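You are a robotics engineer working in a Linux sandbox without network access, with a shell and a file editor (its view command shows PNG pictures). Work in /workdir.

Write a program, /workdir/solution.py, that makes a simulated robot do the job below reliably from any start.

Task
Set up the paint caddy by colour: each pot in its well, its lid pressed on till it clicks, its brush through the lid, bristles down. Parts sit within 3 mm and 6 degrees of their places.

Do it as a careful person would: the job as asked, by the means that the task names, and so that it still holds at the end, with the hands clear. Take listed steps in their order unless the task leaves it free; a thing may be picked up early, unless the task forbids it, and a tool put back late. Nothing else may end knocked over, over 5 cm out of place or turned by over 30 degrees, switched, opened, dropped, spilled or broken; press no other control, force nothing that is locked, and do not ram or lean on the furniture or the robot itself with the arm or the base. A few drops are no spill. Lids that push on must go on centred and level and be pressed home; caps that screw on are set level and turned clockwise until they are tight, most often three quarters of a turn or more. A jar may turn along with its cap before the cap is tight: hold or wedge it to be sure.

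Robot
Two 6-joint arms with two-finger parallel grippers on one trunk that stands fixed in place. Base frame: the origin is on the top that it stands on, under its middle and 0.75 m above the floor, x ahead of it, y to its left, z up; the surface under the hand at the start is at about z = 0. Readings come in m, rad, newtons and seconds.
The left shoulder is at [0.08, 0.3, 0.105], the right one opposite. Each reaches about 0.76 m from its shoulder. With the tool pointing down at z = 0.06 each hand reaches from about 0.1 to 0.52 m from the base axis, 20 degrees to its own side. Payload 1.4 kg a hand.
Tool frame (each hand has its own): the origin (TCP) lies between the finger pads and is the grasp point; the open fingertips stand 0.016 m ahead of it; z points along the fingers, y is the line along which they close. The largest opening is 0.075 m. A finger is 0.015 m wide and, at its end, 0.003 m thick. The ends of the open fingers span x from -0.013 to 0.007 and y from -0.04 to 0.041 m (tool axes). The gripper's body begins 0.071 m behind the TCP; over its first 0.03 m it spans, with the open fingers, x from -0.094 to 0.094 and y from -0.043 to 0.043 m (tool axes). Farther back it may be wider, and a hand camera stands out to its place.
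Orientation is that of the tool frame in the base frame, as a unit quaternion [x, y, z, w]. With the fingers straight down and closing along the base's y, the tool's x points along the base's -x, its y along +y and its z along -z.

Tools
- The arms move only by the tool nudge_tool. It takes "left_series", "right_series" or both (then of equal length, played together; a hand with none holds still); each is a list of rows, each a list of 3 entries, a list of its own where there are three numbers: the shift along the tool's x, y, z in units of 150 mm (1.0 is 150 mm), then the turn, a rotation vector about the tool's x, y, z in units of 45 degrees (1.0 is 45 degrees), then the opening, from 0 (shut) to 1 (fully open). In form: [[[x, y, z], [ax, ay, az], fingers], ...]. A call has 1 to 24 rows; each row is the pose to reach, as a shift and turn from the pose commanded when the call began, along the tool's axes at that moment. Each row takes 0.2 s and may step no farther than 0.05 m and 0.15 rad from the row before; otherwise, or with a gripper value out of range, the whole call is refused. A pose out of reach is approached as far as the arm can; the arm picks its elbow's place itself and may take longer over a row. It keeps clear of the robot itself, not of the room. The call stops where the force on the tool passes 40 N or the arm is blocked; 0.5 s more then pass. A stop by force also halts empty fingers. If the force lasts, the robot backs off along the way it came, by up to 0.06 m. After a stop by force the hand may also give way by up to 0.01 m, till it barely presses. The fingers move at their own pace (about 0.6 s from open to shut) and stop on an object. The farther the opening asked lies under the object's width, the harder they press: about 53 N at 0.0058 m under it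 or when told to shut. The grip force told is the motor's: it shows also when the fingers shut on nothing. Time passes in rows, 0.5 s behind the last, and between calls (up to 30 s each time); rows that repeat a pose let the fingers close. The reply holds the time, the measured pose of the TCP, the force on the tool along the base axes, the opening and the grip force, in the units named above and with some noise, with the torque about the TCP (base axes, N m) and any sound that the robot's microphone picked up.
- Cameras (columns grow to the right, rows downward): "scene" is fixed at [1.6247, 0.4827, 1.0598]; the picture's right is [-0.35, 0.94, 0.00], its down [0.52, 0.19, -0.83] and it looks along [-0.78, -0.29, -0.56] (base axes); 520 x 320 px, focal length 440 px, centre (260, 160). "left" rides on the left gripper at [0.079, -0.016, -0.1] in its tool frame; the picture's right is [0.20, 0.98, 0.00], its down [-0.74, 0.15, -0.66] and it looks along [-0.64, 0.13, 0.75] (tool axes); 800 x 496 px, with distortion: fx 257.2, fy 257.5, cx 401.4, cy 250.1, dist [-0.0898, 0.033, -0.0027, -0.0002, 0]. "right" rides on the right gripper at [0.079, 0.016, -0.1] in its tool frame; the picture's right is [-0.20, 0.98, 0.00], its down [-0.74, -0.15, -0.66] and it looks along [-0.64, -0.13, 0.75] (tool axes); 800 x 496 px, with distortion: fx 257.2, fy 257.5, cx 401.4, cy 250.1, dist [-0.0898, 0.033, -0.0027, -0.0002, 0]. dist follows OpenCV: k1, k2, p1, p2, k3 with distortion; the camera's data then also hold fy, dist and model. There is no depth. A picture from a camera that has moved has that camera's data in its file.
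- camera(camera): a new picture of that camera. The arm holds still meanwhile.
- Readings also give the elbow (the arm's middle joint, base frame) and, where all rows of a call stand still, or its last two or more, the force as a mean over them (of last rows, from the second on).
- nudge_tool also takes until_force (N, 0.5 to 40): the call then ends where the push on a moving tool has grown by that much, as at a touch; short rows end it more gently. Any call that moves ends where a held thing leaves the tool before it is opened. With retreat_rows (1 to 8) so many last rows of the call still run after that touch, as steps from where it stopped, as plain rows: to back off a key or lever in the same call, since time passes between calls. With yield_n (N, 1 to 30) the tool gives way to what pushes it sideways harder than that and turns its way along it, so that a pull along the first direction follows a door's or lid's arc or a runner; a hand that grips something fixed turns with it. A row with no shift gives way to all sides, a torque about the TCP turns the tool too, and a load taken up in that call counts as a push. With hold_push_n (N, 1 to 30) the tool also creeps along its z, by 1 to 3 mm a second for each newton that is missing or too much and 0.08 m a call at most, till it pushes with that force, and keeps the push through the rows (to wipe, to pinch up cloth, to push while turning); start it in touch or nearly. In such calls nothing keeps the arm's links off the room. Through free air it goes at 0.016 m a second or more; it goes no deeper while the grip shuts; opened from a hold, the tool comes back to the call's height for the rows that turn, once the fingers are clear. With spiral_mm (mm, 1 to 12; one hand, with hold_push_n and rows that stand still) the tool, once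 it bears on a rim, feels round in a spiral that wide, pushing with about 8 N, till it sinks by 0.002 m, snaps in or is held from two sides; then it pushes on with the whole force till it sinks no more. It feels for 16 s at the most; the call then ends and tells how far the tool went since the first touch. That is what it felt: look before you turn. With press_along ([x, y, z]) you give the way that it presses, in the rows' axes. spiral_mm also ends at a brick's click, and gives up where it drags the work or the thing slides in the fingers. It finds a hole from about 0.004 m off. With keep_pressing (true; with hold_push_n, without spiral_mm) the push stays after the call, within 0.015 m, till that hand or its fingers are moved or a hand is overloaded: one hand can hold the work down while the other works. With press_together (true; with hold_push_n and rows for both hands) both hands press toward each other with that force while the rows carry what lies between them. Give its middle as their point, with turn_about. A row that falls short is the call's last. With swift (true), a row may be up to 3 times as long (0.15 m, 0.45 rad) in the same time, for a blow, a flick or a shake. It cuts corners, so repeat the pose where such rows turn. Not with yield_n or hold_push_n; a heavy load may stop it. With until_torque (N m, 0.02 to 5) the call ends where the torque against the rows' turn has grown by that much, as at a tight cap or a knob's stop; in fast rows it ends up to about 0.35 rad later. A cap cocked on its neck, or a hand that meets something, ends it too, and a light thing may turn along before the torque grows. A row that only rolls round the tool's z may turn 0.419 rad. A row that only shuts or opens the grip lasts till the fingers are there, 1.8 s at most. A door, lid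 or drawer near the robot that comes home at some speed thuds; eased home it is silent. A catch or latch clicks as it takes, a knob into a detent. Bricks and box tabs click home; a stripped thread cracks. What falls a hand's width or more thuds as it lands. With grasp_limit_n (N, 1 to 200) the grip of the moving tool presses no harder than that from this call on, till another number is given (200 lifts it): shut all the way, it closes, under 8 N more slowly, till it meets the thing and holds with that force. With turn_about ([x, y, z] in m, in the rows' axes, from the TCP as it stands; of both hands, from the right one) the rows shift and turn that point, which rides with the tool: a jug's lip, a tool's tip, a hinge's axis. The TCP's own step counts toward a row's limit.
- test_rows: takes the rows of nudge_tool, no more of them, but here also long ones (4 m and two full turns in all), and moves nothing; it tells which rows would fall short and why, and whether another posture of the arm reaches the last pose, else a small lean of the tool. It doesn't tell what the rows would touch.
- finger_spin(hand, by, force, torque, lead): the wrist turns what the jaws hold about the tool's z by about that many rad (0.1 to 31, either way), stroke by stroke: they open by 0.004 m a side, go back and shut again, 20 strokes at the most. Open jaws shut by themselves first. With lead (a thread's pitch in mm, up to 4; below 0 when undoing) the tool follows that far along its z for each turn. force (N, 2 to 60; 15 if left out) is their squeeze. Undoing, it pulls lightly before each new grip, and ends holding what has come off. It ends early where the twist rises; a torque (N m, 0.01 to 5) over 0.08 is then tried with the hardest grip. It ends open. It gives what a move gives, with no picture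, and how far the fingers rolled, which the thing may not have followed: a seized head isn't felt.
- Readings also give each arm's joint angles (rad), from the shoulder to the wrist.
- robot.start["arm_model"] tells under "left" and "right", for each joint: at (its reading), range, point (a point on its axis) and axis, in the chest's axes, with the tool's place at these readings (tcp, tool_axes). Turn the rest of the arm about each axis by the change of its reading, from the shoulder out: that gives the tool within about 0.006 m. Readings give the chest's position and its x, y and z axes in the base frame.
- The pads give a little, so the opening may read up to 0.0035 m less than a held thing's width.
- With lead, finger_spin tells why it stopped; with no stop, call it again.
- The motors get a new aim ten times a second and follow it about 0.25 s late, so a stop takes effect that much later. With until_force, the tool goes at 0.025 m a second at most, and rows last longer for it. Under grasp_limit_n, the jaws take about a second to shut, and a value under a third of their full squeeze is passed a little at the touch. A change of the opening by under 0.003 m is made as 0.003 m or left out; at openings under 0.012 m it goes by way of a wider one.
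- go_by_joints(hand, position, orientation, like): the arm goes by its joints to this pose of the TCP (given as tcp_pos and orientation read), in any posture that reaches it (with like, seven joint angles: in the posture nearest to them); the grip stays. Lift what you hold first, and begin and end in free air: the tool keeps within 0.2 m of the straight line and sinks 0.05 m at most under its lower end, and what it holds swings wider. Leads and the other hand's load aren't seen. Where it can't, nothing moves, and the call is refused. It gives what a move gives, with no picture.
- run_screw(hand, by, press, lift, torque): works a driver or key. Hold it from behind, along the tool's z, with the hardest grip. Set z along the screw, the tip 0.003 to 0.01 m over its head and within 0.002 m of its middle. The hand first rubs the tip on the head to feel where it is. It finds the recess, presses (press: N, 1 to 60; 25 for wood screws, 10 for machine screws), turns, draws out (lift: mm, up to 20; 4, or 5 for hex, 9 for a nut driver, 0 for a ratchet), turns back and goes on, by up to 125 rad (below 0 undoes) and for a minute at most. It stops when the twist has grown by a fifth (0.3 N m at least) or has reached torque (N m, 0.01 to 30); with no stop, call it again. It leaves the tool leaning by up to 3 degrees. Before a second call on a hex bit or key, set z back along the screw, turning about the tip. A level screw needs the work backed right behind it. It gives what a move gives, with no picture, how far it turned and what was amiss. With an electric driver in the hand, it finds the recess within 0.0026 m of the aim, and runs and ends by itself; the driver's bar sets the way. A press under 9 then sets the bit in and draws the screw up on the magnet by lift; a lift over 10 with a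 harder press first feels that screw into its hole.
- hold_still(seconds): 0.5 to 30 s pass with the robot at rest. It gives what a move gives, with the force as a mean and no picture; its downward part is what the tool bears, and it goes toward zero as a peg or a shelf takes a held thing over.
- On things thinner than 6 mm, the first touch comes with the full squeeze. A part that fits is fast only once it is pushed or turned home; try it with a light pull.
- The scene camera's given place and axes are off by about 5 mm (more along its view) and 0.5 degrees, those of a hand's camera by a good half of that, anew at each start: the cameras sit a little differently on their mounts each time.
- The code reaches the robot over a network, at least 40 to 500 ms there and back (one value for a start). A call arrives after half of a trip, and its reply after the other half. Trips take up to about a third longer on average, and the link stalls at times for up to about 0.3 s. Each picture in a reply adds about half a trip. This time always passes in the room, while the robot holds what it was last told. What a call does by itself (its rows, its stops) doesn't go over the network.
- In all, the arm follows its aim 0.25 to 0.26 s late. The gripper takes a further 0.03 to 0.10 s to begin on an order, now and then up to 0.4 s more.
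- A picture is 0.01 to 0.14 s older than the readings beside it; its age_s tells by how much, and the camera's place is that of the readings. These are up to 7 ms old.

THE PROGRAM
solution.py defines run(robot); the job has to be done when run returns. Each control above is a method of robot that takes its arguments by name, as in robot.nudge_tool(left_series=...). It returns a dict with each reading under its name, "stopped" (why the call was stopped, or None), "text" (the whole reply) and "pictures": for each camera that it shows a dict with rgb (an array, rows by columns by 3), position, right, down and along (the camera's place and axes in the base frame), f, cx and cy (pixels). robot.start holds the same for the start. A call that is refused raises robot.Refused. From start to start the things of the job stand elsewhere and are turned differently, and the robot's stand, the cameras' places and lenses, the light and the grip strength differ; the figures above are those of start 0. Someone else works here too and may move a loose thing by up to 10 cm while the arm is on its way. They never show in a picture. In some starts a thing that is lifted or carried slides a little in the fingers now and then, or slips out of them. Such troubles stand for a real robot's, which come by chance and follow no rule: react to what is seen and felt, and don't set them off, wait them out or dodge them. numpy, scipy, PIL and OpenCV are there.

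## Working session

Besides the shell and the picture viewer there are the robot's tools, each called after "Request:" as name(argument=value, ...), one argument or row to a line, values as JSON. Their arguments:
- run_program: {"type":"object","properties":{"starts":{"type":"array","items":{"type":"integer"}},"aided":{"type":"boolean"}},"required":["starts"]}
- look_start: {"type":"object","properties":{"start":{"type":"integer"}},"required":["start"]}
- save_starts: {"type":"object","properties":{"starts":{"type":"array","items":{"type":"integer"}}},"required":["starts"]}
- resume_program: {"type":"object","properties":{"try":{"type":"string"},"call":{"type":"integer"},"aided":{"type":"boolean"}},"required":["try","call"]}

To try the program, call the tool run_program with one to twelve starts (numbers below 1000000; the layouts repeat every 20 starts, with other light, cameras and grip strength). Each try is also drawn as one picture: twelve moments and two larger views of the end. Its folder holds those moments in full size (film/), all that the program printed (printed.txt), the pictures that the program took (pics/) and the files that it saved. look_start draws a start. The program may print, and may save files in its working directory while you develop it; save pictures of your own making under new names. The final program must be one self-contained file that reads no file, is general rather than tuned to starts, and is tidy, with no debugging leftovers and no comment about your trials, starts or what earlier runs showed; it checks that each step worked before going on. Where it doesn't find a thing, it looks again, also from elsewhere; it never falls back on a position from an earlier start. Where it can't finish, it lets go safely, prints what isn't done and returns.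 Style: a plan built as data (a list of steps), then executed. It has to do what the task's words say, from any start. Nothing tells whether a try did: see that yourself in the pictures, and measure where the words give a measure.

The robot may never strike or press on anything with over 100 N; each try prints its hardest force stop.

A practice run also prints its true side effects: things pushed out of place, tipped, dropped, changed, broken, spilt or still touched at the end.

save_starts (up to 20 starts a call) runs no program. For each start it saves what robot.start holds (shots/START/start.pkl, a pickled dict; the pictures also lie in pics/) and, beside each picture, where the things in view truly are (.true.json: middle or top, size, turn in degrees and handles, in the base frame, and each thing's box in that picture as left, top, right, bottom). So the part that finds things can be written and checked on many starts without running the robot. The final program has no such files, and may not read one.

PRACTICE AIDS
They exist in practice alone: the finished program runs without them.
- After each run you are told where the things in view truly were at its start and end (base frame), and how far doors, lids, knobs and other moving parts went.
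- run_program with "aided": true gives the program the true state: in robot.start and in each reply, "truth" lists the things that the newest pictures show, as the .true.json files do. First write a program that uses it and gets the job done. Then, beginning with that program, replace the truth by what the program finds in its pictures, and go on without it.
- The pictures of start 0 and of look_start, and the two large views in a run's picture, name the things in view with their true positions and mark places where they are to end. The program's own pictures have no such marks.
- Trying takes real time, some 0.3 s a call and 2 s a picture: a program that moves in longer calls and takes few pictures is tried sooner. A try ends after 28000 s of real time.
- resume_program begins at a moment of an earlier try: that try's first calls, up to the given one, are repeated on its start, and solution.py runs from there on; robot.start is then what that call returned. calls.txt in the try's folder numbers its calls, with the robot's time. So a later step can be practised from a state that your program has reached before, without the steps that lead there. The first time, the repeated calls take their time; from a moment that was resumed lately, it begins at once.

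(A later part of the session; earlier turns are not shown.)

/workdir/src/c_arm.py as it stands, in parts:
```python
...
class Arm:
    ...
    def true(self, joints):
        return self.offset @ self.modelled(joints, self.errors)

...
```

```bash
cd /workdir; cat src/a_base.py src/b_vision.py
```

```text
"""Set up a paint caddy by colour: each pot in its well, its lid pressed on, its brush through the lid.

The hand cameras guide everything. The caddy's six rings serve as a target that calibrates the
arms, the parts are measured by fitting their outlines, and each part is measured again in the
fingers before it goes in. Lengths are in metres, poses are 4 x 4 matrices in the base frame.
"""
import itertools

import cv2
import numpy as np
from scipy.optimize import least_squares
from scipy.sparse.csgraph import dijkstra
from scipy.spatial.transform import Rotation

COLOURS = ("red", "orange", "yellow", "green", "blue", "purple")
PLAIN, BLIND = 6, 7  # pixel labels besides the colours

# The kit. Profiles are (radius, height) from the foot up.
MAT = 0.009
CADDY_TOP = 0.037
CADDY_HALF = (0.088, 0.133, 0.0185)
WELL_PITCH = 0.088
SLEEVE_TOP = 0.062
PROFILES = {
    "ring": [(0.0358, 0.0)],
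    "pot": [(0.024, 0.0), (0.025, 0.001), (0.025, 0.056)],
    "lid": [(0.0283, 0.0), (0.0283, 0.0153), (0.0273, 0.0163)],
    "brush": [(0.0055, 0.0), (0.0055, 0.146), (0.003, 0.15)],
    "sleeve": [(0.011, 0.0), (0.011, SLEEVE_TOP - MAT)],
}
SEAT = {"pot": 0.015, "lid": 0.062, "brush": 0.018}  # height of a part's foot when it is home
MOUTH = {"pot": CADDY_TOP, "lid": 0.071, "brush": 0.079}  # height of what it goes into
GRIP_HEIGHT = {"pot": 0.037, "lid": 0.0115, "brush": 0.122}
GRIP_OPENING = {"pot": 0.070, "lid": 0.075, "brush": 0.034}
BEST_TILT = {"pot": 15, "lid": 15, "brush": 28}
WORK_AREA = ((0.06, 0.62), (-0.66, 0.66))

# The hand, in the tool frame.
FULL_OPENING = 0.075
PINCH = np.array([0.0, 0.0, 0.010])
FINGER_EDGES = np.array([[(7, 1.6, 15.5), (7, 6.2, -10.3)], [(7, 6.2, -10.3), (7, 22.4, -47)],
                         [(-4.5, 0, 16), (-31.8, 0, -18)]]) / 1000
FINGER_HULLS = [np.array(hull) / 1000 for hull in (
    [(7, 0, 16), (7, 2, 16), (-5, 0, 17), (7, 6.5, -10), (7, 0, -10), (-27, 0, -11)],
    [(7, 0, -10), (7, 6.5, -10), (-27, 0, -11), (7, 24, -51), (7, 24, -68), (7, 0, -68), (-50, 0, -45)])]
FINGER_BALLS = np.array([
    (2, 2, 12, 4.5), (-2, 2, 5, 7), (-6, 2, -5, 10), (1, 4, -15, 6), (-16, 3, -16, 10), (-2, 7, -27, 9),
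    (-24, 6, -28, 11), (-3, 11, -40, 11), (-22, 10, -40, 12), (-42, 8, -44, 11), (-4, 12, -55, 12),
    (-25, 12, -57, 13), (-48, 12, -57, 13), (-70, 12, -60, 12), (-85, 12, -63, 9)]) / 1000
BODY_BALLS = np.array([(x, y, -85, 20) for x in (-75, -45, -12) for y in (-30, 0, 30)]
                      + [(-45, 0, z, 34) for z in (-115, -150, -185)]) / 1000

UP = np.array([0.0, 0.0, 1.0])


class Trouble(Exception):
    """A step did not go as meant."""


# ---------------------------------------------------------------- geometry

def unit(v):
    return v / np.maximum(np.linalg.norm(v, axis=-1, keepdims=True), 1e-12)


def dot(a, b):
    return (a * b).sum(-1)


def turn(vector):
    vector = np.asarray(vector, float)
    return Rotation.from_rotvec(vector.reshape(-1, 3)).as_matrix().reshape(vector.shape + (3,))


def pose(position=(0, 0, 0), rotation=np.eye(3)):
    position = np.asarray(position, float)
    result = np.zeros(np.broadcast_shapes(position.shape[:-1], rotation.shape[:-2]) + (4, 4))
    result[..., :3, :3], result[..., :3, 3], result[..., 3, 3] = rotation, position, 1
    return result


def inverse(frame):
    back = np.swapaxes(frame[..., :3, :3], -1, -2)
    return pose(-dot(back, frame[..., None, :3, 3]), back)


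def carry(frame, points):
    """Points (n, 3) given in a frame, or in many frames, in the base frame."""
    return points @ np.swapaxes(frame[..., :3, :3], -1, -2) + frame[..., None, :3, 3]


def moved(frame, step):
    """The frame turned by step[:3] about its origin and shifted by step[3:]."""
    return pose(frame[..., :3, 3] + step[..., 3:], turn(step[..., :3]) @ frame[..., :3, :3])


def step_to(goal, frame):
    """The step for which moved(frame, step) is the goal."""
    spin = goal[..., :3, :3] @ np.swapaxes(frame[..., :3, :3], -1, -2)
    vector = Rotation.from_matrix(spin.reshape(-1, 3, 3)).as_rotvec().reshape(spin.shape[:-1])
    return np.concatenate([vector, goal[..., :3, 3] - frame[..., :3, 3]], -1)


def raised(frame, height):
    return pose(np.multiply.outer(height, UP)) @ frame


def standing(foot, axis=UP):
    """The pose of a round thing from its foot and axis."""
    axis = np.asarray(axis, float)
    about = unit(np.cross(UP, axis) + [1e-9, 0, 0])
    return pose(foot, turn(about * np.arccos(np.clip(axis[..., 2:], -1, 1))))


def pointing(yaw, tilt):
    """The tool pointing down, its fingers tilted away from its camera toward the heading yaw."""
    return turn(np.multiply.outer(yaw, UP)) @ turn(np.multiply.outer(tilt, [0, -1, 0])) @ np.diag([-1.0, 1, -1])


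def lean(frame):
    return np.degrees(np.arccos(np.clip(frame[2, 2], -1, 1)))


def size(kind):
    """Radius and height."""
    return np.max(PROFILES[kind], axis=0)


class Thing:
    """A round thing; its frame lies in the middle of its foot, with z along its axis."""

    def __init__(self, kind, colour=None, frame=None):
        self.kind, self.colour, self.frame = kind, colour, frame
        self.radius, self.height = size(kind)
        self.home = False

    def __str__(self):
        return f"{self.colour} {self.kind}"

    @property
    def middle(self):
        return self.frame[:3, 3] + self.frame[:3, 2] * self.height / 2

    def solid(self):
        return pose(self.middle, self.frame[:3, :3]), (self.radius, self.radius, self.height / 2), True

    def balls(self):
        """Balls (x, y, z, radius) that fill its outside, in its own frame."""
        small = min(self.radius, 0.006)
        angles = np.linspace(0, 2 * np.pi, 12 if self.radius > small else 1, endpoint=False)
        heights = np.linspace(small, self.height - small, int(self.height / 0.014) + 1)
        ring = self.radius - small
        return np.array([(ring * np.cos(a), ring * np.sin(a), z, small) for a in angles for z in heights])


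class Solids:
    """Cylinders and boxes, each given as (frame, half sizes, whether it is round)."""

    def __init__(self, solids):
        self.into = inverse(np.array([s[0] for s in solids]))
        self.half = np.array([s[1] for s in solids], float)[:, None]
        self.round = np.array([s[2] for s in solids])[:, None]

    def distance(self, points):
        local = carry(self.into, points.reshape(-1, 3))
        over = np.abs(local) - self.half
        x = np.where(self.round, np.hypot(local[..., 0], local[..., 1]) - self.half[..., 0], over[..., 0])
        y, z = np.where(self.round, -1.0, over[..., 1]), over[..., 2]
        outside = np.sqrt(np.maximum(x, 0) ** 2 + np.maximum(y, 0) ** 2 + np.maximum(z, 0) ** 2)
        inside = np.minimum(np.maximum(np.maximum(x, y), z), 0)
        return (outside + inside).min(0).reshape(points.shape[:-1])

    def hide(self, eye, points):
        """Which of the points lie behind a solid as seen from the eye."""
        start = carry(self.into, eye[None])
        ray = carry(self.into, points) - start + 1e-12
        half = self.half + [0.002, 0.002, 0.0]
        ends = np.stack([(-half - start) / ray, (half - start) / ray])
        enter, leave = ends.min(0).max(-1), ends.max(0).min(-1)
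        a, b = dot(ray[..., :2], ray[..., :2]), dot(ray[..., :2], start[..., :2])
        square = b * b - a * (dot(start[..., :2], start[..., :2]) - half[..., 0] ** 2)
        root = np.sqrt(np.maximum(square, 0))
        enter = np.where(self.round, np.maximum(enter, (-b - root) / a), enter)
        leave = np.where(self.round, np.minimum(leave, (-b + root) / a), leave)
        return ((enter < leave) & (leave > 0) & (enter < 0.985)).any(0)


def outline(kind, frames, eye, count):
    """The outline of a round thing at each of the frames as seen from the eye.

    Gives points, their outward directions across the view, and which of them are on the outline.
    """
    profile = np.array(PROFILES[kind])
    along = np.diff(profile, axis=0)
    faces = np.vstack([(0, -1), unit(np.c_[along[:, 1], -along[:, 0]]), (0, 1)])
    seen_from = carry(inverse(frames), eye[None])
    angles = np.linspace(0, 2 * np.pi, count, endpoint=False)
    radial = np.c_[np.cos(angles), np.sin(angles), np.zeros(count)]
    points, normals, valid = [], [], []
    for i, (radius, height) in enumerate(profile):
        circle = radial * radius + UP * height
        sight = seen_from - circle
        below, above = (dot(sight, radial * face[0] + UP * face[1]) > 0 for face in faces[i:i + 2])
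        normal = unit(np.cross(np.cross(UP, radial), sight))
        inner = profile[:, 1].mean() * UP - circle
        points.append(np.broadcast_to(circle, sight.shape))
        normals.append(-normal * np.sign(dot(normal, inner))[..., None])
        valid.append(below != above)
    for start, run, face in zip(profile, along, faces[1:]):
        share = (np.arange(int(run[1] * count * 4)) + 0.5) / max(int(run[1] * count * 4), 1)
        cosine = (start[0] - face[1] * (seen_from[..., 2] - start[1]) / face[0]) / np.hypot(
            seen_from[..., 0], seen_from[..., 1])
        for side in (-1, 1):
            angle = np.arctan2(seen_from[..., 1], seen_from[..., 0]) + side * np.arccos(np.clip(cosine, -1, 1))
            out = np.stack([np.cos(angle), np.sin(angle), 0 * angle], -1)
            line = out * (start[0] + share * run[0])[:, None] + UP * (start[1] + share * run[1])[:, None]
            points.append(line)
            normals.append(np.broadcast_to(out * face[0] + UP * face[1], line.shape))
            valid.append(np.broadcast_to(np.abs(cosine) < 1, line.shape[:-1]))
    points, normals, valid = (np.concatenate(part, 1) for part in (points, normals, valid))
    return carry(frames, points), normals @ np.swapaxes(frames[:, :3, :3], 1, 2), valid


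# ---------------------------------------------------------------- seeing

def colour_labels(image):
    hue, strength, light = cv2.split(cv2.cvtColor(cv2.GaussianBlur(image, (0, 0), 0.7) / 255, cv2.COLOR_RGB2HSV))
    hue = np.where(hue > 330, hue - 360, hue)
    orange = ((hue < 26) & (strength > 0.33)) | ((hue < 33) & (strength > 0.68) & (light > 0.85))
    tests = [(hue < 9) & (strength > 0.3), (hue > 10) & orange,
             (hue > 38) & (hue < 66) & (strength > np.where(light > 0.93, 0.4, 0.55)),
             (hue > 95) & (hue < 165) & (strength > 0.2), (hue > 200) & (hue < 240) & (strength > 0.25),
             (hue > 248) & (hue < 305) & (strength > 0.18)]
    return np.select([test & (light > 0.04) for test in tests], range(6), PLAIN).astype(np.uint8)


class Fit:
    """The motion that brings a model onto the picture, and how well it then matches."""

    def __init__(self, motion, information, matched, visible, total):
        self.motion, self.information, self.matched = motion, information, matched
        self.support = matched / max(visible, 1)
        self.coverage = visible / max(total, 1)

    def good(self, support=0.7, coverage=0.35):
        return self.support >= support and self.coverage >= coverage and self.matched >= 20


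class View:
    """A picture from a hand camera; eye is the camera's pose."""

    def __init__(self, picture, eye):
        rgb = picture["rgb"].astype(np.float32)
        rows, columns = rgb.shape[:2]
        gripper = rgb[int(0.81 * rows):int(0.95 * rows), int(0.4 * columns):int(0.6 * columns)]
        grey = gripper.mean((0, 1)) * (0.96, 1, 0.975)
        self.image = rgb * (grey[1] / grey).astype(np.float32)
        self.labels = colour_labels(self.image)
        self.labels[:2] = self.labels[-2:] = self.labels[:, :2] = self.labels[:, -2:] = BLIND
        self.focal = np.array([picture["f"], picture.get("fy", picture["f"])])
        self.centre = np.array([picture["cx"], picture["cy"]])
        self.distortion = picture.get("dist", np.zeros(5))
        self.eye = eye

    def pixels(self, points, eye=None):
        eye = self.eye if eye is None else eye
        local = (points - eye[:3, 3]) @ eye[:3, :3]
        flat = np.clip(local[..., :2] / np.maximum(local[..., 2:], 1e-6), -4, 4)
        flat[local[..., 2] < 0.01] = 4
        x, y = flat[..., 0], flat[..., 1]
        k1, k2, p1, p2, k3 = self.distortion
        r = x * x + y * y
        skew = np.stack([2 * p1 * x * y + p2 * (r + 2 * x * x), p1 * (r + 2 * y * y) + 2 * p2 * x * y], -1)
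        return (flat * (1 + r * (k1 + r * (k2 + r * k3)))[..., None] + skew) * self.focal + self.centre

    def label_at(self, pixels):
        at = np.clip(np.rint(pixels), 0, np.array(self.labels.shape[::-1]) - 1).astype(int)
        return self.labels[at[..., 1], at[..., 0]]

    def cover_fingers(self, mount, opening):
        for hull, side in itertools.product(FINGER_HULLS, (-1, 1)):
            corners = self.pixels((hull + [0, opening / 2, 0]) * [1, side, 1], mount)
            shape = cv2.convexHull(np.rint(corners).astype(np.int32))
            cv2.fillConvexPoly(self.labels, shape, BLIND)
            cv2.polylines(self.labels, [shape], True, BLIND, 3)
        self.labels[int(0.75 * len(self.labels)):] = BLIND

    def edges(self, pixels, normals, colours, window):
        """How far along each normal the colour ends, whether it does, and whether that can be told."""
        offsets = np.arange(-window - 2, window + 2.01, 0.5)
        line = (pixels[:, None] + offsets[:, None] * normals[:, None]).astype(np.float32)
        values = cv2.remap(self.image, line[..., 0], line[..., 1], cv2.INTER_LINEAR)
        labels = self.label_at(line)
        own = labels == colours[:, None]
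        slope = np.linalg.norm(values[:, 6:-2] - values[:, 2:-6], axis=2)
        score = slope * (own[:, :-8] & ~own[:, 8:] & (labels[:, 8:] != BLIND))
        rows, best = np.arange(len(pixels)), np.clip(score.argmax(1), 2, slope.shape[1] - 3)
        best += np.stack([slope[rows, best + k] for k in (-1, 0, 1)]).argmax(0) - 1
        before, peak, after = (slope[rows, best + k] for k in (-1, 0, 1))
        fine = np.clip((after - before) / (2 * np.maximum(2 * peak - before - after, 1e-6)), -1, 1)
        inside, outside = labels[:, len(offsets) // 2 - 5], labels[:, len(offsets) // 2 + 5]
        telling = ((inside == colours) | (inside == PLAIN)) & (outside != colours) & (outside != BLIND)
        return offsets[4:-4][best] + 0.5 * fine, score.max(1) > 3, telling

    def align(self, things, pivot, spread, solids, windows=(10, 5, 3, 3), above=-1.0):
        """Fit the outlines of rigidly joined things, which may turn about the pivot and shift by about spread."""
        step, prior = np.zeros(6), np.diag(1 / np.square(spread))
        about, eye = pose(pivot), self.eye[:3, 3]
        for window in windows:
            motion = moved(about, step) @ inverse(about)
            parts = [outline(t.kind, (motion @ t.frame)[None], eye, 64) for t in things]
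            points, outward = (np.concatenate([part[k][part[2]] for part in parts]) for k in (0, 1))
            colours = np.concatenate([np.full(p[2].sum(), COLOURS.index(t.colour)) for p, t in zip(parts, things)])
            points = carry(inverse(motion), points)
            total = (points[:, 2] > above).sum()
            keep = ~solids.hide(eye, points) & (points[:, 2] > above)
            points, outward, colours = points[keep], outward[keep], colours[keep]
            if len(points) < 8:
                return Fit(np.eye(4), np.zeros((6, 6)), 0, 0, 1)
            now = carry(motion, points)
            start, tangent = self.pixels(now), unit(np.cross(outward, now - eye))
            normals = unit(self.pixels(now + 1e-4 * tangent) - start)[:, ::-1] * (1, -1)
            normals *= np.sign(dot(normals, self.pixels(now + 1e-4 * outward) - start))[:, None]
            offsets, found, telling = self.edges(start, normals, colours, window)
            for _ in range(4):
                now = carry(moved(about, step) @ inverse(about), points)
                here = self.pixels(now)
                miss = offsets - dot(here - start, normals)
                slope = np.stack([dot(self.pixels(now + e) - here, normals) for e in 1e-5 * np.eye(3)], 1) / 1e-5
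                jacobian = np.hstack([np.cross(now - pivot - step[3:], slope), slope])
                weight = found / (1 + (miss / (0.2 * window)) ** 2)
                information = jacobian.T @ (jacobian * weight[:, None])
                step += np.linalg.solve(information + prior, jacobian.T @ (weight * miss) - prior @ step)
        matched = found & (np.abs(miss) < 1.2)
        self.drawn = getattr(self, "drawn", []) + [(here, matched, telling | matched)]  # dbg
        return Fit(moved(about, step) @ inverse(about), information, matched.sum(), (telling | matched).sum(), total)

    def votes(self, kind, colour, frames, above=-1.0):
        """For each frame, from -1 to 1, how well the colour's pixels agree with the thing being there."""
        points, outward, valid = outline(kind, frames, self.eye[:3, 3], 16)
        valid = valid & (points[..., 2] > above)
        inside, outside = (self.label_at(self.pixels(points + d * outward)) for d in (-0.003, 0.003))
        own = COLOURS.index(colour)
        agree = (inside == own) & (outside != own) & (outside != BLIND)
        return ((agree & valid).sum(1) - ((inside == PLAIN) & valid).sum(1)) / np.maximum(valid.sum(1), 1)

    def ring_grids(self):
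        """Sets of six discs, one of each colour, that lie as the wells do; the likeliest first."""
        cell = 0.004
        grid = np.stack(np.meshgrid(*(np.arange(*span, cell) for span in WORK_AREA), [CADDY_TOP], indexing="ij"), -1)
        labels = self.label_at(self.pixels(grid[:, :, 0]))
        radius = np.hypot(*np.mgrid[-14:15, -14:15]) * cell
        disc, rim = radius < 0.032, (radius > 0.042) & (radius < 0.054)
        kernel = (disc / disc.sum() - rim / rim.sum()).astype(np.float32)
        discs = []
        for own in range(6):
            match = cv2.filter2D((labels == own).astype(np.float32), -1, kernel, borderType=cv2.BORDER_CONSTANT)
            for _ in range(3):
                _, best, _, (column, row) = cv2.minMaxLoc(match)
                if best > 0.5:
                    discs.append((own, grid[row, column, 0]))
                cv2.circle(match, (column, row), 12, 0, -1)
        grids = []
        for (_, a), (_, b), (_, c) in itertools.permutations(discs, 3):
            along, across = b - a, c - a
            lengths = np.linalg.norm([along, across], axis=1)
            if np.abs(lengths - WELL_PITCH).max() > 0.028 or np.cross(across, along)[2] < 0.85 * lengths.prod():
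                continue
            wanted = np.array([a + i * across + j * along for i in range(2) for j in range(3)])
            misses = np.linalg.norm(wanted[:, None] - np.array([d[1] for d in discs]), axis=2)
            chosen = [discs[k] for k in misses.argmin(1)]
            if misses.min(1).max() < 0.028 and len({d[0] for d in chosen}) == 6:
                grids.append((misses.min(1).sum(), chosen))
        return [chosen for _, chosen in sorted(grids, key=lambda g: g[0])]


def finger_mount(views, mount, opening):
    """The camera's pose on the hand, shifted till the fingers' edges lie where the pictures show them."""
    share = np.linspace(0.08, 0.92, 12)[:, None]
    points = np.concatenate([(a + share * (b - a) + [0, opening / 2, 0]) * [1, side, 1]
                             for side in (-1, 1) for a, b in FINGER_EDGES])
    runs = np.diff(views[0].pixels(points, mount).reshape(6, 12, 2)[:, ::11], axis=1)
    normals = np.repeat(unit(runs[:, 0, ::-1] * (1, -1)), 12, axis=0)
    images = [cv2.GaussianBlur(np.log(view.image + 20), (0, 0), 1.0) for view in views]
    best = np.zeros(3)
    for reach, fine in (((8, 8, 16), 1.0), ((1, 1, 2), 0.25)):
        steps = np.meshgrid(*(np.arange(-r, r + 0.01, fine * r / reach[0]) for r in reach))
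        shifts = best + np.stack(steps, -1).reshape(-1, 3) / 1000 @ mount[:3, :3].T
        at = views[0].pixels(points - shifts[:, None], mount)
        score = 0
        for image in images:
            sides = [(at + d * normals).astype(np.float32) for d in (-1, 1)]
            one, other = (cv2.remap(image, s[..., 0], s[..., 1], cv2.INTER_LINEAR) for s in sides)
            score = score + np.sqrt(np.linalg.norm(one - other, axis=2)).mean(1)
        best = shifts[np.argmax(score)]
    return pose(best) @ mount
```

```bash
cd /workdir; cat src/c_arm.py; cat dev/t_arm.py; cat solution.py
```

```text
# ---------------------------------------------------------------- the arms

class Arm:
    """One arm: its kinematics, what has been learnt of its errors, and its moves.

    The robot reads and is commanded in poses that are off by some degrees; true(joints) is the corrected pose.
    """

    JOINTS = [0, 1, 3, 4, 5, 6]
    # Joint offsets, sag of three joints, turn and shift of the tool, shift of the base.
    ERROR_SPREAD = np.array([0.02] + [0.04] * 5 + [0.05] * 3 + [0.01] * 3 + [0.003] * 3 + [0.002] * 3)

    def __init__(self, robot, name):
        self.robot, self.name = robot, name
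        model, chest = robot.start["arm_model"][name], np.array(robot.start["chest position"])
        self.zero, self.limits, self.points, axes = (
            np.array(model[key], float)[self.JOINTS] for key in ("at", "range", "point", "axis"))
        self.points, self.axes = self.points + chest, unit(axes)
        self.tool = pose(model["tcp"] + chest, Rotation.from_matrix(np.transpose(model["tool_axes"])).as_matrix())
        wrist = self.points[5] + self.axes[5] * dot(self.points[4] - self.points[5], self.axes[5])
        self.wrist = carry(inverse(self.tool), wrist[None])
        self.links = np.linalg.norm(np.diff(np.vstack([self.points[1:4], wrist]), axis=0), axis=1)
        self.angles_at_zero = self.angles(self.tool)
        self.signs = np.sign(np.diag(self.angles(self.chain(self.zero + 0.01 * np.eye(6))[0]) - self.angles_at_zero))
        self.side = np.sign(self.points[0, 1])
        self.errors, self.offset, self.sightings = np.zeros(len(self.ERROR_SPREAD)), np.eye(4), []
        self.held, self.in_hand, self.grip = None, None, FULL_OPENING
        self.note(robot.start)
        self.command = self.reading
        picture = robot.start["pictures"][name]
        axes = np.transpose([picture["right"], picture["down"], picture["along"]])
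        self.mount = inverse(self.reading) @ pose(picture["position"], Rotation.from_matrix(axes).as_matrix())

    def chain(self, joints):
        """The tool's pose and the joints' places."""
        frame, places = np.eye(4), []
        for k, (point, axis) in enumerate(zip(self.points, self.axes)):
            spin = turn(np.multiply.outer(joints[..., k] - self.zero[k], axis))
            frame = frame @ pose(point - spin @ point, spin)
            places.append(carry(frame, point[None])[..., 0, :])
        return frame @ self.tool, np.stack(places, -2)

    def angles(self, frames):
        """The joints' angles but for their zeros and signs; NaN out of reach."""
        wrist = carry(frames, self.wrist)[..., 0, :] - self.points[0]
        heading = np.arctan2(wrist[..., 1], wrist[..., 0])
        axes = turn(np.multiply.outer(-heading, UP)) @ frames[..., :3, :3]
        pitch = np.arctan2(axes[..., 0, 2], -axes[..., 2, 2]) - np.pi / 2
        shoulder = self.points[1] - self.points[0]
        out = np.hypot(wrist[..., 0], wrist[..., 1]) - np.hypot(*shoulder[:2]) - self.links[2] * np.cos(pitch)
        up = wrist[..., 2] - shoulder[2] - self.links[2] * np.sin(pitch)
        upper, fore = self.links[:2]
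        cosine = (out ** 2 + up ** 2 - upper ** 2 - fore ** 2) / (2 * upper * fore)
        bend = np.arccos(np.where(np.abs(cosine) < 1, cosine, np.nan))
        rise = np.arctan2(up, out) + np.arctan2(fore * np.sin(bend), upper + fore * np.cos(bend))
        hinge = np.stack([np.sin(pitch), 0 * pitch, -np.cos(pitch)], -1)
        roll = np.arctan2(dot(hinge, axes[..., 1]), dot(hinge, axes[..., 0]))
        return np.stack([heading, rise, bend, pitch - rise + bend, np.arcsin(axes[..., 1, 2]), roll], -1)

    def joints_for(self, readings):
        return self.zero + self.signs * (self.angles(readings) - self.angles_at_zero)

    def modelled(self, joints, errors):
        tool, places = self.chain(joints)
        middle = (tool[..., None, :3, 3] + places[..., 3:4, :]) / 2
        lever = np.linalg.norm(middle[..., :2] - self.points[0, :2], axis=-1) - np.linalg.norm(
            places[..., 1:4, :2] - self.points[0, :2], axis=-1)
        joints = joints + errors[:6]
        joints[..., 1:4] += errors[6:9] * lever
        return pose(errors[15:]) @ self.chain(joints)[0] @ pose(errors[12:15], turn(errors[9:12]))

    def true(self, joints):
        return self.offset @ self.modelled(joints, self.errors)

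    def solve(self, goals, margin=0.1):
        """The joints that truly bring the tool to the goals, and whether they keep clear of their limits."""
        readings, lost = goals, False
        for _ in range(4):
            joints = self.joints_for(readings)
            lost = np.isnan(joints).any(-1)
            joints = np.where(lost[..., None], self.zero, joints)
            better = readings @ inverse(self.true(joints)) @ goals
            readings = np.where(lost[..., None, None], readings, better)
        room = np.minimum(joints - self.limits[:, 0], self.limits[:, 1] - joints).min(-1)
        bend = (joints[..., 2] - self.zero[2]) * self.signs[2] + self.angles_at_zero[2]
        return joints, ~lost & (room > margin) & (bend > 0.15 + 2 * margin)

    def balls(self, joints, opening, loaded=True):
        """Centres and radii of balls that fill the hand with its load and, after them, the arm."""
        camera = self.mount[:3, 3] + (0.003, 0, -0.003)
        boom = np.linspace((-0.01, 0, -0.11), camera, 7)
        balls = [(FINGER_BALLS + [0, opening / 2, 0, 0]) * [1, side, 1, 1] for side in (-1, 1)]
        balls += [BODY_BALLS, np.c_[boom, [0.009] * 6 + [0.018]]]
        if self.held and loaded:
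            load = self.held.balls()
            balls.append(np.c_[carry(self.in_hand, load[:, :3]), load[:, 3]])
        balls = np.vstack(balls)
        places = self.chain(joints + self.errors[:6])[1]
        share = np.linspace(0, 1, 7)[:, None]
        links = [places[:, k, None] * (1 - share) + places[:, k + 1, None] * share for k in (1, 2)]
        centres = np.concatenate([carry(self.true(joints), balls[:, :3]), *links, places[:, 4:5]], 1)
        return centres, np.r_[balls[:, 3], [0.036] * 14, 0.04]

    def clearance(self, joints, opening, solids, floor, loaded=True):
        """The least distance from the solids, the floor and the arm's own root, for each row of joints."""
        centres, radii = self.balls(joints, opening, loaded)
        hand, root = centres[:, :-15], centres[:, -15:-8]
        own = np.linalg.norm(hand[:, :, None] - root[:, None], axis=-1).min(2) - 0.04
        foot = np.hypot(np.linalg.norm(hand[..., :2] - self.points[0, :2], axis=-1),
                        np.maximum(hand[..., 2] - self.points[1, 2], 0)) - 0.055
        near = np.minimum(np.minimum(own, foot), hand[..., 2] - floor) - radii[:-15]
        return np.minimum(near.min(1), (solids.distance(centres) - radii).min(1))

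    def note(self, reply):
        rotation = Rotation.from_quat(reply[f"{self.name}_orientation"]).as_matrix()
        self.reading = pose(reply[f"{self.name}_tcp_pos"], rotation)
        self.joints = self.joints_for(self.reading)
        if np.isnan(self.joints).any():
            self.joints = np.array(reply[f"{self.name}_joint angles"])[self.JOINTS]
        self.opening = reply[f"{self.name}_finger_gap"]
        self.force = np.array(reply[f"{self.name}_ft_force"])

    @property
    def here(self):
        return self.true(self.joints)

    def play(self, commands, still=1, **options):
        """Go through poses in the robot's own terms; gives the last reply."""
        commands = list(commands) + [commands[-1]] * still
        while commands:
            part, commands = np.array(commands[:24]), commands[24:]
            steps = step_to(inverse(self.command) @ part, np.eye(4))
            rows = [[(s[3:] / 0.15).tolist(), (s[:3] / (np.pi / 4)).tolist(), self.grip / FULL_OPENING] for s in steps]
            reply = self.robot.nudge_tool(**{f"{self.name}_series": rows}, **options)
            self.note(reply)
            short = "out of reach" in reply["text"]
            self.command = self.reading if reply["stopped"] or short else part[-1]
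            if short: dbg("SHORT", reply["text"])  # dbg
            if reply["stopped"] or short:
                break
        return reply

    def shift(self, step, pace=0.015, **options):
        """Move the command by a step, in a straight line."""
        count = int(np.ceil(max(np.linalg.norm(step[3:]) / pace, np.linalg.norm(step[:3]) / 0.08, 1e-9)))
        return self.play(moved(self.command, np.outer(np.arange(1, count + 1) / count, step)), **options)

    def slide(self, goal, **options):
        """Move straight to a true pose."""
        joints, reachable = self.solve(goal, margin=0.0)
        if not reachable:
            raise Trouble(f"the {self.name} arm can't reach")
        step = step_to(self.chain(joints)[0], self.reading)
        return self.shift(step, **options)

    def follow(self, route):
        """Go through the joint angles of a route, easing in and out at each of them."""
        commands = []
        for start, end in zip(route, route[1:]):
            poses = self.chain(np.linspace(start, end, 21))[0]
            steps = step_to(poses[1:], poses[:-1])
            need = max(np.linalg.norm(steps[:, 3:], axis=1).max() / 0.026,
                       np.linalg.norm(steps[:, :3], axis=1).max() / 0.08)
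            share = np.linspace(0, 1, int(20 * need) + 3)[1:]
            share = share - 0.5 * np.sin(2 * np.pi * share) / (2 * np.pi)
            commands += list(self.chain(start + np.outer(share, end - start))[0])
        reply = self.play(commands)
        if reply["stopped"]:
            raise Trouble(f"the {self.name} arm was stopped: {reply['stopped']}")

    def set_grip(self, opening, **options):
        self.grip = opening
        return self.play([self.command], still=0, **options)

import pickle,time
exec(''.join(open('/workdir/src/'+f).read() for f in ['a_base.py','b_vision.py','c_arm.py']))
class R: start=pickle.load(open('../shots/7/start.pkl','rb'))
for n in ['left','right']:
    a=Arm(R,n); rng=np.random.default_rng(0)
    q=np.c_[rng.uniform(-1,1,500),rng.uniform(0,1,500),rng.uniform(.5,2,500),rng.uniform(0,1.4,500),rng.uniform(.8,2.3,500),rng.uniform(-2,2,500)]
    T=a.chain(q)[0]; e=np.abs(a.joints_for(T)-q); print(a.signs,a.links,a.wrist,np.nanpercentile(e,95,axis=0),np.isnan(e).any(1).sum(),a.joints,R.start[n+'_joint angles'])
    a.errors=rng.normal(size=18)*a.ERROR_SPREAD; t=time.time(); j,ok=a.solve(T); print(time.time()-t,ok.mean(),np.abs(step_to(a.true(j),T))[ok].max(0))
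    v=View(R.start['pictures'][n],a.here@a.mount); t=time.time(); print(finger_mount([v],a.mount,.075)[:3,3],time.time()-t)
import numpy as np, pickle
from scipy.spatial.transform import Rotation as Rot
def rot(v): return Rot.from_rotvec(v).as_matrix()
class Chain:
    J=[0,1,3,4,5,6]
    def __init__(s,m,chest=np.array([0,0,0.105])):
        s.at=np.array(m['at'])[s.J]; s.rng=np.array(m['range'])[s.J]
        s.pt=np.array(m['point'])[s.J]+chest; s.ax=np.array(m['axis'])[s.J]
        s.ax/=np.linalg.norm(s.ax,axis=1)[:,None]
        s.tcp=np.array(m['tcp'])+chest
        s.R=Rot.from_matrix(np.array(m['tool_axes']).T).as_matrix()
    def fk(s,q,full=False):
        R=np.eye(3); t=np.zeros(3); P=[];A=[]
        for i in range(6):
            P.append(R@s.pt[i]+t); A.append(R@s.ax[i])
            Ri=rot(s.ax[i]*(q[i]-s.at[i]))
            t=t+R@(s.pt[i]-Ri@s.pt[i]); R=R@Ri
        if full: return R@s.tcp+t,R@s.R,np.array(P),np.array(A)
        return R@s.tcp+t,R@s.R
    def ik(s,p,R,q=None):
        q=s.at.copy() if q is None else q.copy()
        for it in range(60):
            pp,RR,P,A=s.fk(q,True)
            e=np.r_[p-pp,0.2*Rot.from_matrix(R@RR.T).as_rotvec()]
            if np.linalg.norm(e)<1e-5: break
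            J=np.vstack([np.cross(A,pp-P).T,0.2*A.T])
            d=J.T@np.linalg.solve(J@J.T+1e-5*np.eye(6),e)
            d*=min(1,0.4/np.abs(d).max())
            q=np.clip(q+d,s.rng[:,0],s.rng[:,1])
        return q,np.linalg.norm(e)
DOWN=np.diag([-1.,1,-1])
def ori(yaw,tilt,side=0):
    return rot([0,0,yaw])@rot([0,-tilt,0])@rot([side,0,0])@DOWN
import time
LOG=[]
def run(robot):
    st=robot.start
    ch={h:Chain(st['arm_model'][h]) for h in ('left','right')}
    cmd={}
    def O(y,t,s=0): return ori(*np.radians([y,t,s]))
    def report(tag,h,r):
        p,R=cmd[h]
        q=np.array(r[h+'_joint angles'])[Chain.J]
        qc,e=ch[h].ik(p,R,q)
        extra=[k for k in r if 'reach' in k or 'sound' in k]
        print(tag,h,p.round(3),'e',np.round((np.array(r[h+'_tcp_pos'])-p)*1000,1),'dq',np.round((q-qc)*1000).astype(int),r[h+'_ft_force'],r[h+'_torque'],r['stopped'],extra,r['time'],'UNREACH' if e>1e-3 else '')
        LOG.append((tag,h,p,R,r))
    def goj(h,p,R):
        r=robot.go_by_joints(hand=h,position=list(p),orientation=list(Rot.from_matrix(R).as_quat()))
        cmd[h]=(np.array(p),R); report('goj',h,r); return r
    def move(h,p,R=None,g=1.0,step=0.035,still=2,**kw):
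        p0,R0=cmd[h]; p=np.array(p); R=R0 if R is None else R
        d=R0.T@(p-p0); w=Rot.from_matrix(R0.T@R).as_rotvec()
        n=int(max(1,np.ceil(np.linalg.norm(d)/step),np.ceil(np.linalg.norm(w)/0.12)))
        rows=[[list(d*k/n/0.15),list(w*k/n/(np.pi/4)),g] for k in range(1,n+1)]
        rows+=[rows[-1]]*still
        r=robot.nudge_tool(**{h+'_series':rows},**kw)
        cmd[h]=(p,R); report('move',h,r); return r
    def rel(h,d,**kw): return move(h,cmd[h][0]+np.array(d)/1000,**kw)
    def cam(c):
        r=robot.camera(camera=c); LOG.append(('cam',c,None,None,r)); return r
    def hold(h):
        r=robot.hold_still(seconds=1.0); report('hold',h,r); return r
    r=goj('left',[0.42,0.28,0.15],O(0,15)); print(r['text'])
    r=hold('left'); print(r['text'])
    goj('right',[0.42,-0.28,0.15],O(0,15))
    h='left'
    for d in [(0,0,-20),(0,0,-5),(0,0,2),(0,0,2),(0,0,4),(0,0,8),(0,0,8),(0,0,8),(0,20,0),(0,2,0),(0,-2,0),(0,-2,0),(0,-4,0),(0,-8,0),(0,-8,0),(20,0,0),(2,0,0),(-2,0,0),(-2,0,0),(-4,0,0),(-8,0,0),(-8,0,0)]:
        rel(h,d)
    hold(h); hold(h)
    # side views
    move('left',[0.44,0.10,0.15],O(-20,10)); 
    move('right',[0.42,-0.2,0.2],O(45,35))
    move('right',[0.42,-0.04,0.2],O(60,45)); cam('right'); cam('left')
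    move('left',[0.44,0.10,0.15],O(-80,10)); cam('right'); cam('left')
    move('left',[0.44,0.10,0.15],O(-80,10),g=0.0); cam('right'); cam('left')
    move('left',[0.44,0.10,0.15],O(-80,10),g=0.5); cam('left')
    move('left',[0.42,0.2,0.15],O(-20,15),g=0.0)
    move('right',[0.42,-0.2,0.2],O(30,35),g=0.0); cam('right')
    # press on the mat
    move('left',[0.36,0.25,0.15],O(-10,15),g=0.0)
    move('left',[0.36,0.25,0.05],g=0.0); cam('left')
    for d in [-5,-5,-5,-5,-10,-10,-10,-10,10,10,10,10,10,30]:
        r=rel('left',(0,0,d),g=0.0,still=3)
        if r['stopped']: print(r['text']); break
        if d<-5: cam('left')
    pickle.dump((robot.start,LOG),open('log.pkl','wb'))
```

View /workdir/start0/pics/000_scene.png

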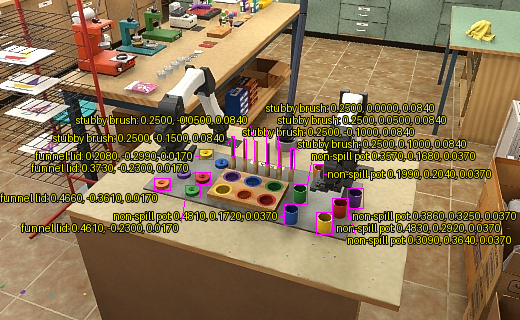

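```bash
cd /workdir; ls runs/003_start7 runs/003_start7/pics runs/004_start7/pics; cat runs/003_start7/calls.txt | head -60; python3 -c "
import json
d=json.load(open('shots/7/pics/000_scene.true.json'))
print(json.dumps(d)[:3000])
"; nproc; free -g
```

```text
runs/003_start7:
calls.txt
film
film.png
log.pkl
pics
printed.txt
solution.py

runs/003_start7/pics:
000_left.json
000_left.png
000_right.json
000_right.png
000_scene.json
000_scene.png
002_left.json
002_left.png
004_right.json
004_right.png
007_left.json
007_left.png
009_left.json
009_left.png
011_left.json
011_left.png
014_left.json
014_left.png
016_left.json
016_left.png
018_left.json
018_left.png
021_left.json
021_left.png
023_left.json
023_left.png
026_left.json
026_left.png
028_left.json
028_left.png
029_scene.json
029_scene.png
031_right.json
031_right.png
033_right.json
033_right.png
036_right.json
036_right.png
038_right.json
038_right.png
040_right.json
040_right.png
043_right.json
043_right.png
044_scene.json
044_scene.png

runs/004_start7/pics:
000_left.json
000_left.png
000_right.json
000_right.png
000_scene.json
000_scene.png
038_right.json
038_right.png
040_left.json
040_left.png
042_right.json
042_right.png
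043_left.json
043_left.png
046_right.json
046_right.png
047_left.json
047_left.png
049_left.json
049_left.png
053_right.json
053_right.png
057_left.json
057_left.png
064_left.json
064_left.png
066_left.json
066_left.png
069_left.json
069_left.png
071_left.json
071_left.png
1 1.3 s nudge_tool
2 1.5 s camera
3 3.0 s nudge_tool
4 3.2 s camera
5 5.2 s nudge_tool
6 5.4 s camera
7 7.2 s nudge_tool
8 7.4 s camera
9 8.9 s nudge_tool
10 9.1 s camera
11 10.6 s nudge_tool
12 10.8 s camera
13 12.1 s nudge_tool
14 12.3 s camera
15 14.3 s nudge_tool
16 14.6 s camera
17 17.0 s nudge_tool
18 17.3 s camera
19 18.3 s nudge_tool
20 18.6 s camera
21 22.4 s nudge_tool
22 22.6 s camera
23 24.3 s nudge_tool
24 24.5 s camera
25 24.9 s camera
26 26.7 s nudge_tool
27 27.0 s camera
28 28.8 s nudge_tool
29 29.1 s camera
30 30.7 s nudge_tool
31 30.9 s camera
32 32.2 s nudge_tool
33 32.4 s camera
34 35.7 s nudge_tool
35 35.9 s camera
36 37.2 s nudge_tool
37 37.4 s camera
38 37.7 s camera
{"time_s": 0.0, "things": [{"name": "non-spill pot", "centre": [0.424, 0.314, 0.037], "size": [0.05, 0.05, 0.056], "yaw": -75.0, "tilt": 0, "foot_top_z": [0.009, 0.065], "box": [387, 256, 424, 299]}, {"name": "stubby brush", "centre": [0.25, -0.15, 0.084], "size": [0.011, 0.011, 0.15], "yaw": 0.0, "tilt": 0, "foot_top_z": [0.009, 0.159], "box": [225, 105, 231, 141]}, {"name": "non-spill pot", "centre": [0.267, 0.183, 0.037], "size": [0.05, 0.05, 0.056], "yaw": 23.0, "tilt": 0, "foot_top_z": [0.009, 0.065], "box": [346, 181, 374, 216]}, {"name": "stubby brush", "centre": [0.25, 0.0, 0.084], "size": [0.011, 0.011, 0.15], "yaw": 0.0, "tilt": 0, "foot_top_z": [0.009, 0.159], "box": [283, 123, 289, 159]}, {"name": "non-spill pot", "centre": [0.441, 0.203, 0.037], "size": [0.05, 0.05, 0.056], "yaw": 14.0, "tilt": 0, "foot_top_z":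 [0.009, 0.065], "box": [326, 240, 357, 281]}, {"name": "stubby brush", "centre": [0.25, -0.1, 0.084], "size": [0.011, 0.011, 0.15], "yaw": 0.0, "tilt": 0, "foot_top_z": [0.009, 0.159], "box": [244, 111, 249, 147]}, {"name": "non-spill pot", "centre": [0.373, 0.13, 0.037], "size": [0.05, 0.05, 0.056], "yaw": 0.0, "tilt": 0, "foot_top_z": [0.009, 0.065], "box": [304, 204, 332, 241]}, {"name": "stubby brush", "centre": [0.25, -0.2, 0.084], "size": [0.011, 0.011, 0.15], "yaw": 0.0, "tilt": 0, "foot_top_z": [0.009, 0.159], "box": [206, 100, 213, 135]}, {"name": "non-spill pot", "centre": [0.461, 0.13, 0.037], "size": [0.05, 0.05, 0.056], "yaw": 0.0, "tilt": 0, "foot_top_z": [0.009, 0.065], "box": [286, 233, 315, 274]}, {"name": "stubby brush", "centre": [0.25, 0.05, 0.084], "size": [0.011, 0.011, 0.15], "yaw": 0.0, "tilt": 0, "foot_top_z": [0.009, 0.159], "box": [303, 129, 311, 166]}, {"name": "non-spill pot", "centre": [0.301, 0.289, 0.037], "size": [0.05, 0.05, 0.056], "yaw": -70.0, "tilt": 0, "foot_top_z": [0.009, 0.065]}, {"name": "stubby brush", "centre": [0.25, -0.05, 0.084], "size": [0.011, 0.011, 0.15], "yaw": 0.0, "tilt": 0, "foot_top_z": [0.009, 0.159], "box": [263, 117, 269, 153]}, {"name": "funnel lid", "centre": [0.373, -0.28, 0.017], "size": [0.057, 0.057, 0.016], "yaw": 0.0, "tilt": 0, "foot_top_z": [0.009, 0.026], "box": [142, 158, 168, 179]}, {"name": "funnel lid", "centre": [0.461, -0.365, 0.017], "size": [0.057, 0.057, 0.016], "yaw": 0.0, "tilt": 0, "foot_top_z": [0.009, 0.026], "box": [87, 168, 114, 189]}, {"name": "funnel lid", "centre": [0.183, -0.32, 0.017], "size": [0.057, 0.057, 0.016], "yaw": -161.0, "tilt": 0, "foot_top_z": [0.009, 0.026], "box": [177, 116, 199, 133]}, {"name": "funnel lid", "centre": [0.461, -0.28, 0.017], "size": [0.057, 0.057, 0.016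], "yaw": 0.0, "tilt": 0, "foot_top_z": [0.009, 0.026], "box": [116, 179, 143, 202]}]}
2
               total        used        free      shared  buff/cache   available
Mem:               3           0           3           0           0           3
Swap:              0           0           0
```

```bash
cd /workdir; python3 -c "
import cv2,numpy as np
fs=['007_left','014_left','021_left','026_left','033_right','040_right']
ims=[cv2.imread('runs/003_start7/pics/%s.png'%f) for f in fs]
cv2.imwrite('v.png',np.vstack([np.hstack(ims[i:i+2]) for i in (0,2,4)]))
"; cat runs/003_start7/solution.py | tail -40; cat dev/geo.py | head -60
```

```text
import numpy as np, pickle, time, os
from scipy.spatial.transform import Rotation as Rot
def rot(v): return Rot.from_rotvec(v).as_matrix()
DOWN=np.diag([-1.,1,-1])
def ori(yaw,tilt,side=0):
    yaw,tilt,side=np.radians([yaw,tilt,side])
    return rot([0,0,yaw])@rot([0,-tilt,0])@rot([side,0,0])@DOWN
LOG=[]
def run(robot):
    print(os.getcwd(), [m for m in dir(robot) if not m.startswith('_')])
    last={'r':robot.start}
    cmd={h:(np.array(robot.start[h+'_tcp_pos']),Rot.from_quat(robot.start[h+'_orientation']).as_matrix()) for h in ('left','right')}
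    def note(tag,r):
        last['r']=r
        LOG.append((tag,r))
    def move(h,p,R,g=1.0,step=0.035):
        p0,R0=cmd[h]; p=np.array(p)
        d=R0.T@(p-p0); w=Rot.from_matrix(R0.T@R).as_rotvec()
        n=int(max(1,np.ceil(np.linalg.norm(d)/step),np.ceil(np.linalg.norm(w)/0.12)))
        rows=[[list(d*k/n/0.15),list(w*k/n/(np.pi/4)),g] for k in range(1,n+1)]
        t=time.time()
        r=robot.nudge_tool(**{h+'_series':rows})
        cmd[h]=(p,R)
        e=np.array(r[h+'_tcp_pos'])-p; ew=np.degrees(Rot.from_matrix(Rot.from_quat(r[h+'_orientation']).as_matrix()@R.T).as_rotvec())
        print(h,p,'err',np.round(e*1000,1),np.round(ew,1),r[h+'_ft_force'],r['stopped'],list(r['pictures']),'t',r['time'],round(time.time()-t,2))
        note(('move',h,p,R),r)
        return r
    def cam(c):
        t=time.time(); r=robot.camera(camera=c); print('cam',c,list(r['pictures']),r.get('time'),round(time.time()-t,2)); note(('cam',c),r); return r
    r=move('left',[0.38,0.29,0.22],ori(0,10)); print(r['text']); print(list(r))
    r=cam('left'); print(r['text']); print(list(r))
    move('right',[0.38,-0.25,0.22],ori(0,10))
    cam('right')
    for p,R in [([0.36,0.15,0.24],ori(-30,20)),([0.38,0.02,0.23],ori(-45,25)),([0.42,0.0,0.18],ori(-60,20)),([0.42,0.0,0.14],ori(-80,15)),([0.42,-0.02,0.10],ori(-80,15)),([0.40,0.1,0.2],ori(-45,20)),([0.40,0.2,0.16],ori(0,0)),([0.40,0.2,0.16],ori(-60,0)),([0.40,0.2,0.16],ori(40,0)),([0.35,0.3,0.22],ori(0,10))]:
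        move('left',p,R); cam('left')
    cam('scene')
    for p,R in [([0.38,-0.12,0.23],ori(30,20)),([0.42,-0.08,0.18],ori(60,20)),([0.42,-0.08,0.12],ori(80,10)),([0.42,-0.15,0.12],ori(80,0)),([0.42,-0.25,0.12],ori(0,0)),([0.42,-0.28,0.07],ori(0,0))]:
        move('right',p,R); cam('right')
    cam('scene')
    pickle.dump((robot.start,LOG),open('log.pkl','wb'))
import numpy as np, cv2, pickle
from scipy.spatial.transform import Rotation as Rot
from scipy.optimize import least_squares
from scipy.ndimage import map_coordinates
def rot(v): return Rot.from_rotvec(v).as_matrix()
class Cam:
    def __init__(s,p):
        s.rgb=p['rgb']; s.t=np.array(p['position'],float)
        s.R=Rot.from_matrix(np.array([p['right'],p['down'],p['along']]).T).as_matrix()
        s.K=np.array([[p['f'],0,p['cx']],[0,p.get('fy',p['f']),p['cy']],[0,0,1.]])
        s.d=np.array(p.get('dist',np.zeros(5)),float)
    def proj(s,P,R=None,t=None):
        R=s.R if R is None else R; t=s.t if t is None else t
        X=(P-t)@R; z=np.maximum(X[...,2],1e-3); x=X[...,0]/z; y=X[...,1]/z
        r2=x*x+y*y; k1,k2,p1,p2,k3=s.d
        f=1+r2*(k1+r2*(k2+r2*k3))
        xd=x*f+2*p1*x*y+p2*(r2+2*x*x); yd=y*f+p1*(r2+2*y*y)+2*p2*x*y
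        return np.stack([xd*s.K[0,0]+s.K[0,2],yd*s.K[1,1]+s.K[1,2]],-1)
    def rays(s,uv):
        n=cv2.undistortPointsIter(np.asarray(uv,float).reshape(-1,1,2),s.K,s.d,None,None,(3,50,1e-9)).reshape(-1,2)
        return np.c_[n,np.ones(len(n))]
    def ortho(s,z,x0,x1,y0,y1,res=0.0005):
        xs=np.arange(x1,x0,-res); ys=np.arange(y1,y0,-res)
        P=np.stack(np.broadcast_arrays(xs[:,None],ys[None,:],z),-1)
        uv=s.proj(P).astype(np.float32)
        return cv2.remap(s.rgb,uv[...,0],uv[...,1],cv2.INTER_CUBIC)

COL=['red','orange','yellow','green','blue','purple']
def balance(rgb):
    g=rgb[400:470,320:480].reshape(-1,3).mean(0)*[0.96,1,0.975]
    return rgb.astype(np.float32)*(g[1]/g).astype(np.float32)
def masks(im):
    hsv=cv2.cvtColor(cv2.GaussianBlur(im,(0,0),0.8)/255,cv2.COLOR_RGB2HSV)
    h,s,v=hsv[...,0],hsv[...,1],hsv[...,2]
    h=np.where(h>330,h-360,h)
    ok=v>0.05
    return dict(red=ok&(h<9)&(s>0.35),orange=ok&(h>10)&(h<26)&(s>0.62),yellow=ok&(h>38)&(h<66)&(s>0.55),green=ok&(h>95)&(h<165)&(s>0.22),blue=ok&(h>200)&(h<238)&(s>0.3),purple=ok&(h>248)&(h<300)&(s>0.2))
def basis(n):
    n=np.asarray(n,float); u=np.cross(n,[0,1,0.] if abs(n[1])<.9 else [1,0,0.]); u/=np.linalg.norm(u); return u,np.cross(n,u)
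def circ(c,r,n=(0,0,1),k=72):
    u,v=basis(n); a=np.arange(k)*2*np.pi/k
    rad=np.cos(a)[:,None]*u+np.sin(a)[:,None]*v
    return np.asarray(c)+r*rad, rad

def feat(im):
    l=np.log(cv2.GaussianBlur(im,(0,0),0.6)+25)
    return l
def search(cam,F,M,P,T,R,t,out,w):
    """P points, T tangents, out: outward 3d dirs. returns uv found, normal, ok"""
    uv=cam.proj(P,R,t); d=cam.proj(P+T*1e-4,R,t)-uv; d/=np.linalg.norm(d,axis=1)[:,None]+1e-12
    n=np.c_[d[:,1],-d[:,0]]; o=cam.proj(P+out*1e-4,R,t)-uv; n*=np.sign((n*o).sum(1))[:,None]
    s=np.arange(-w-3,w+3.01,0.5)
    g=uv[:,None]+s[None,:,None]*n[:,None]
    g32=g.astype(np.float32)
    f=cv2.remap(F,g32[...,0],g32[...,1],cv2.INTER_LINEAR)
    m=cv2.remap(M.astype(np.float32),g32[...,0],g32[...,1],cv2.INTER_LINEAR)
    D=np.linalg.norm(f[:,7:-5]-f[:,5:-7],axis=2)
    sc=D*m[:,0:-12]*(1-m[:,12:])
    k=sc.argmax(1); i=np.arange(len(P)); k=np.clip(k,2,D.shape[1]-3)
    kk=k-1+np.stack([D[i,k-1],D[i,k],D[i,k+1]]).argmax(0)
```

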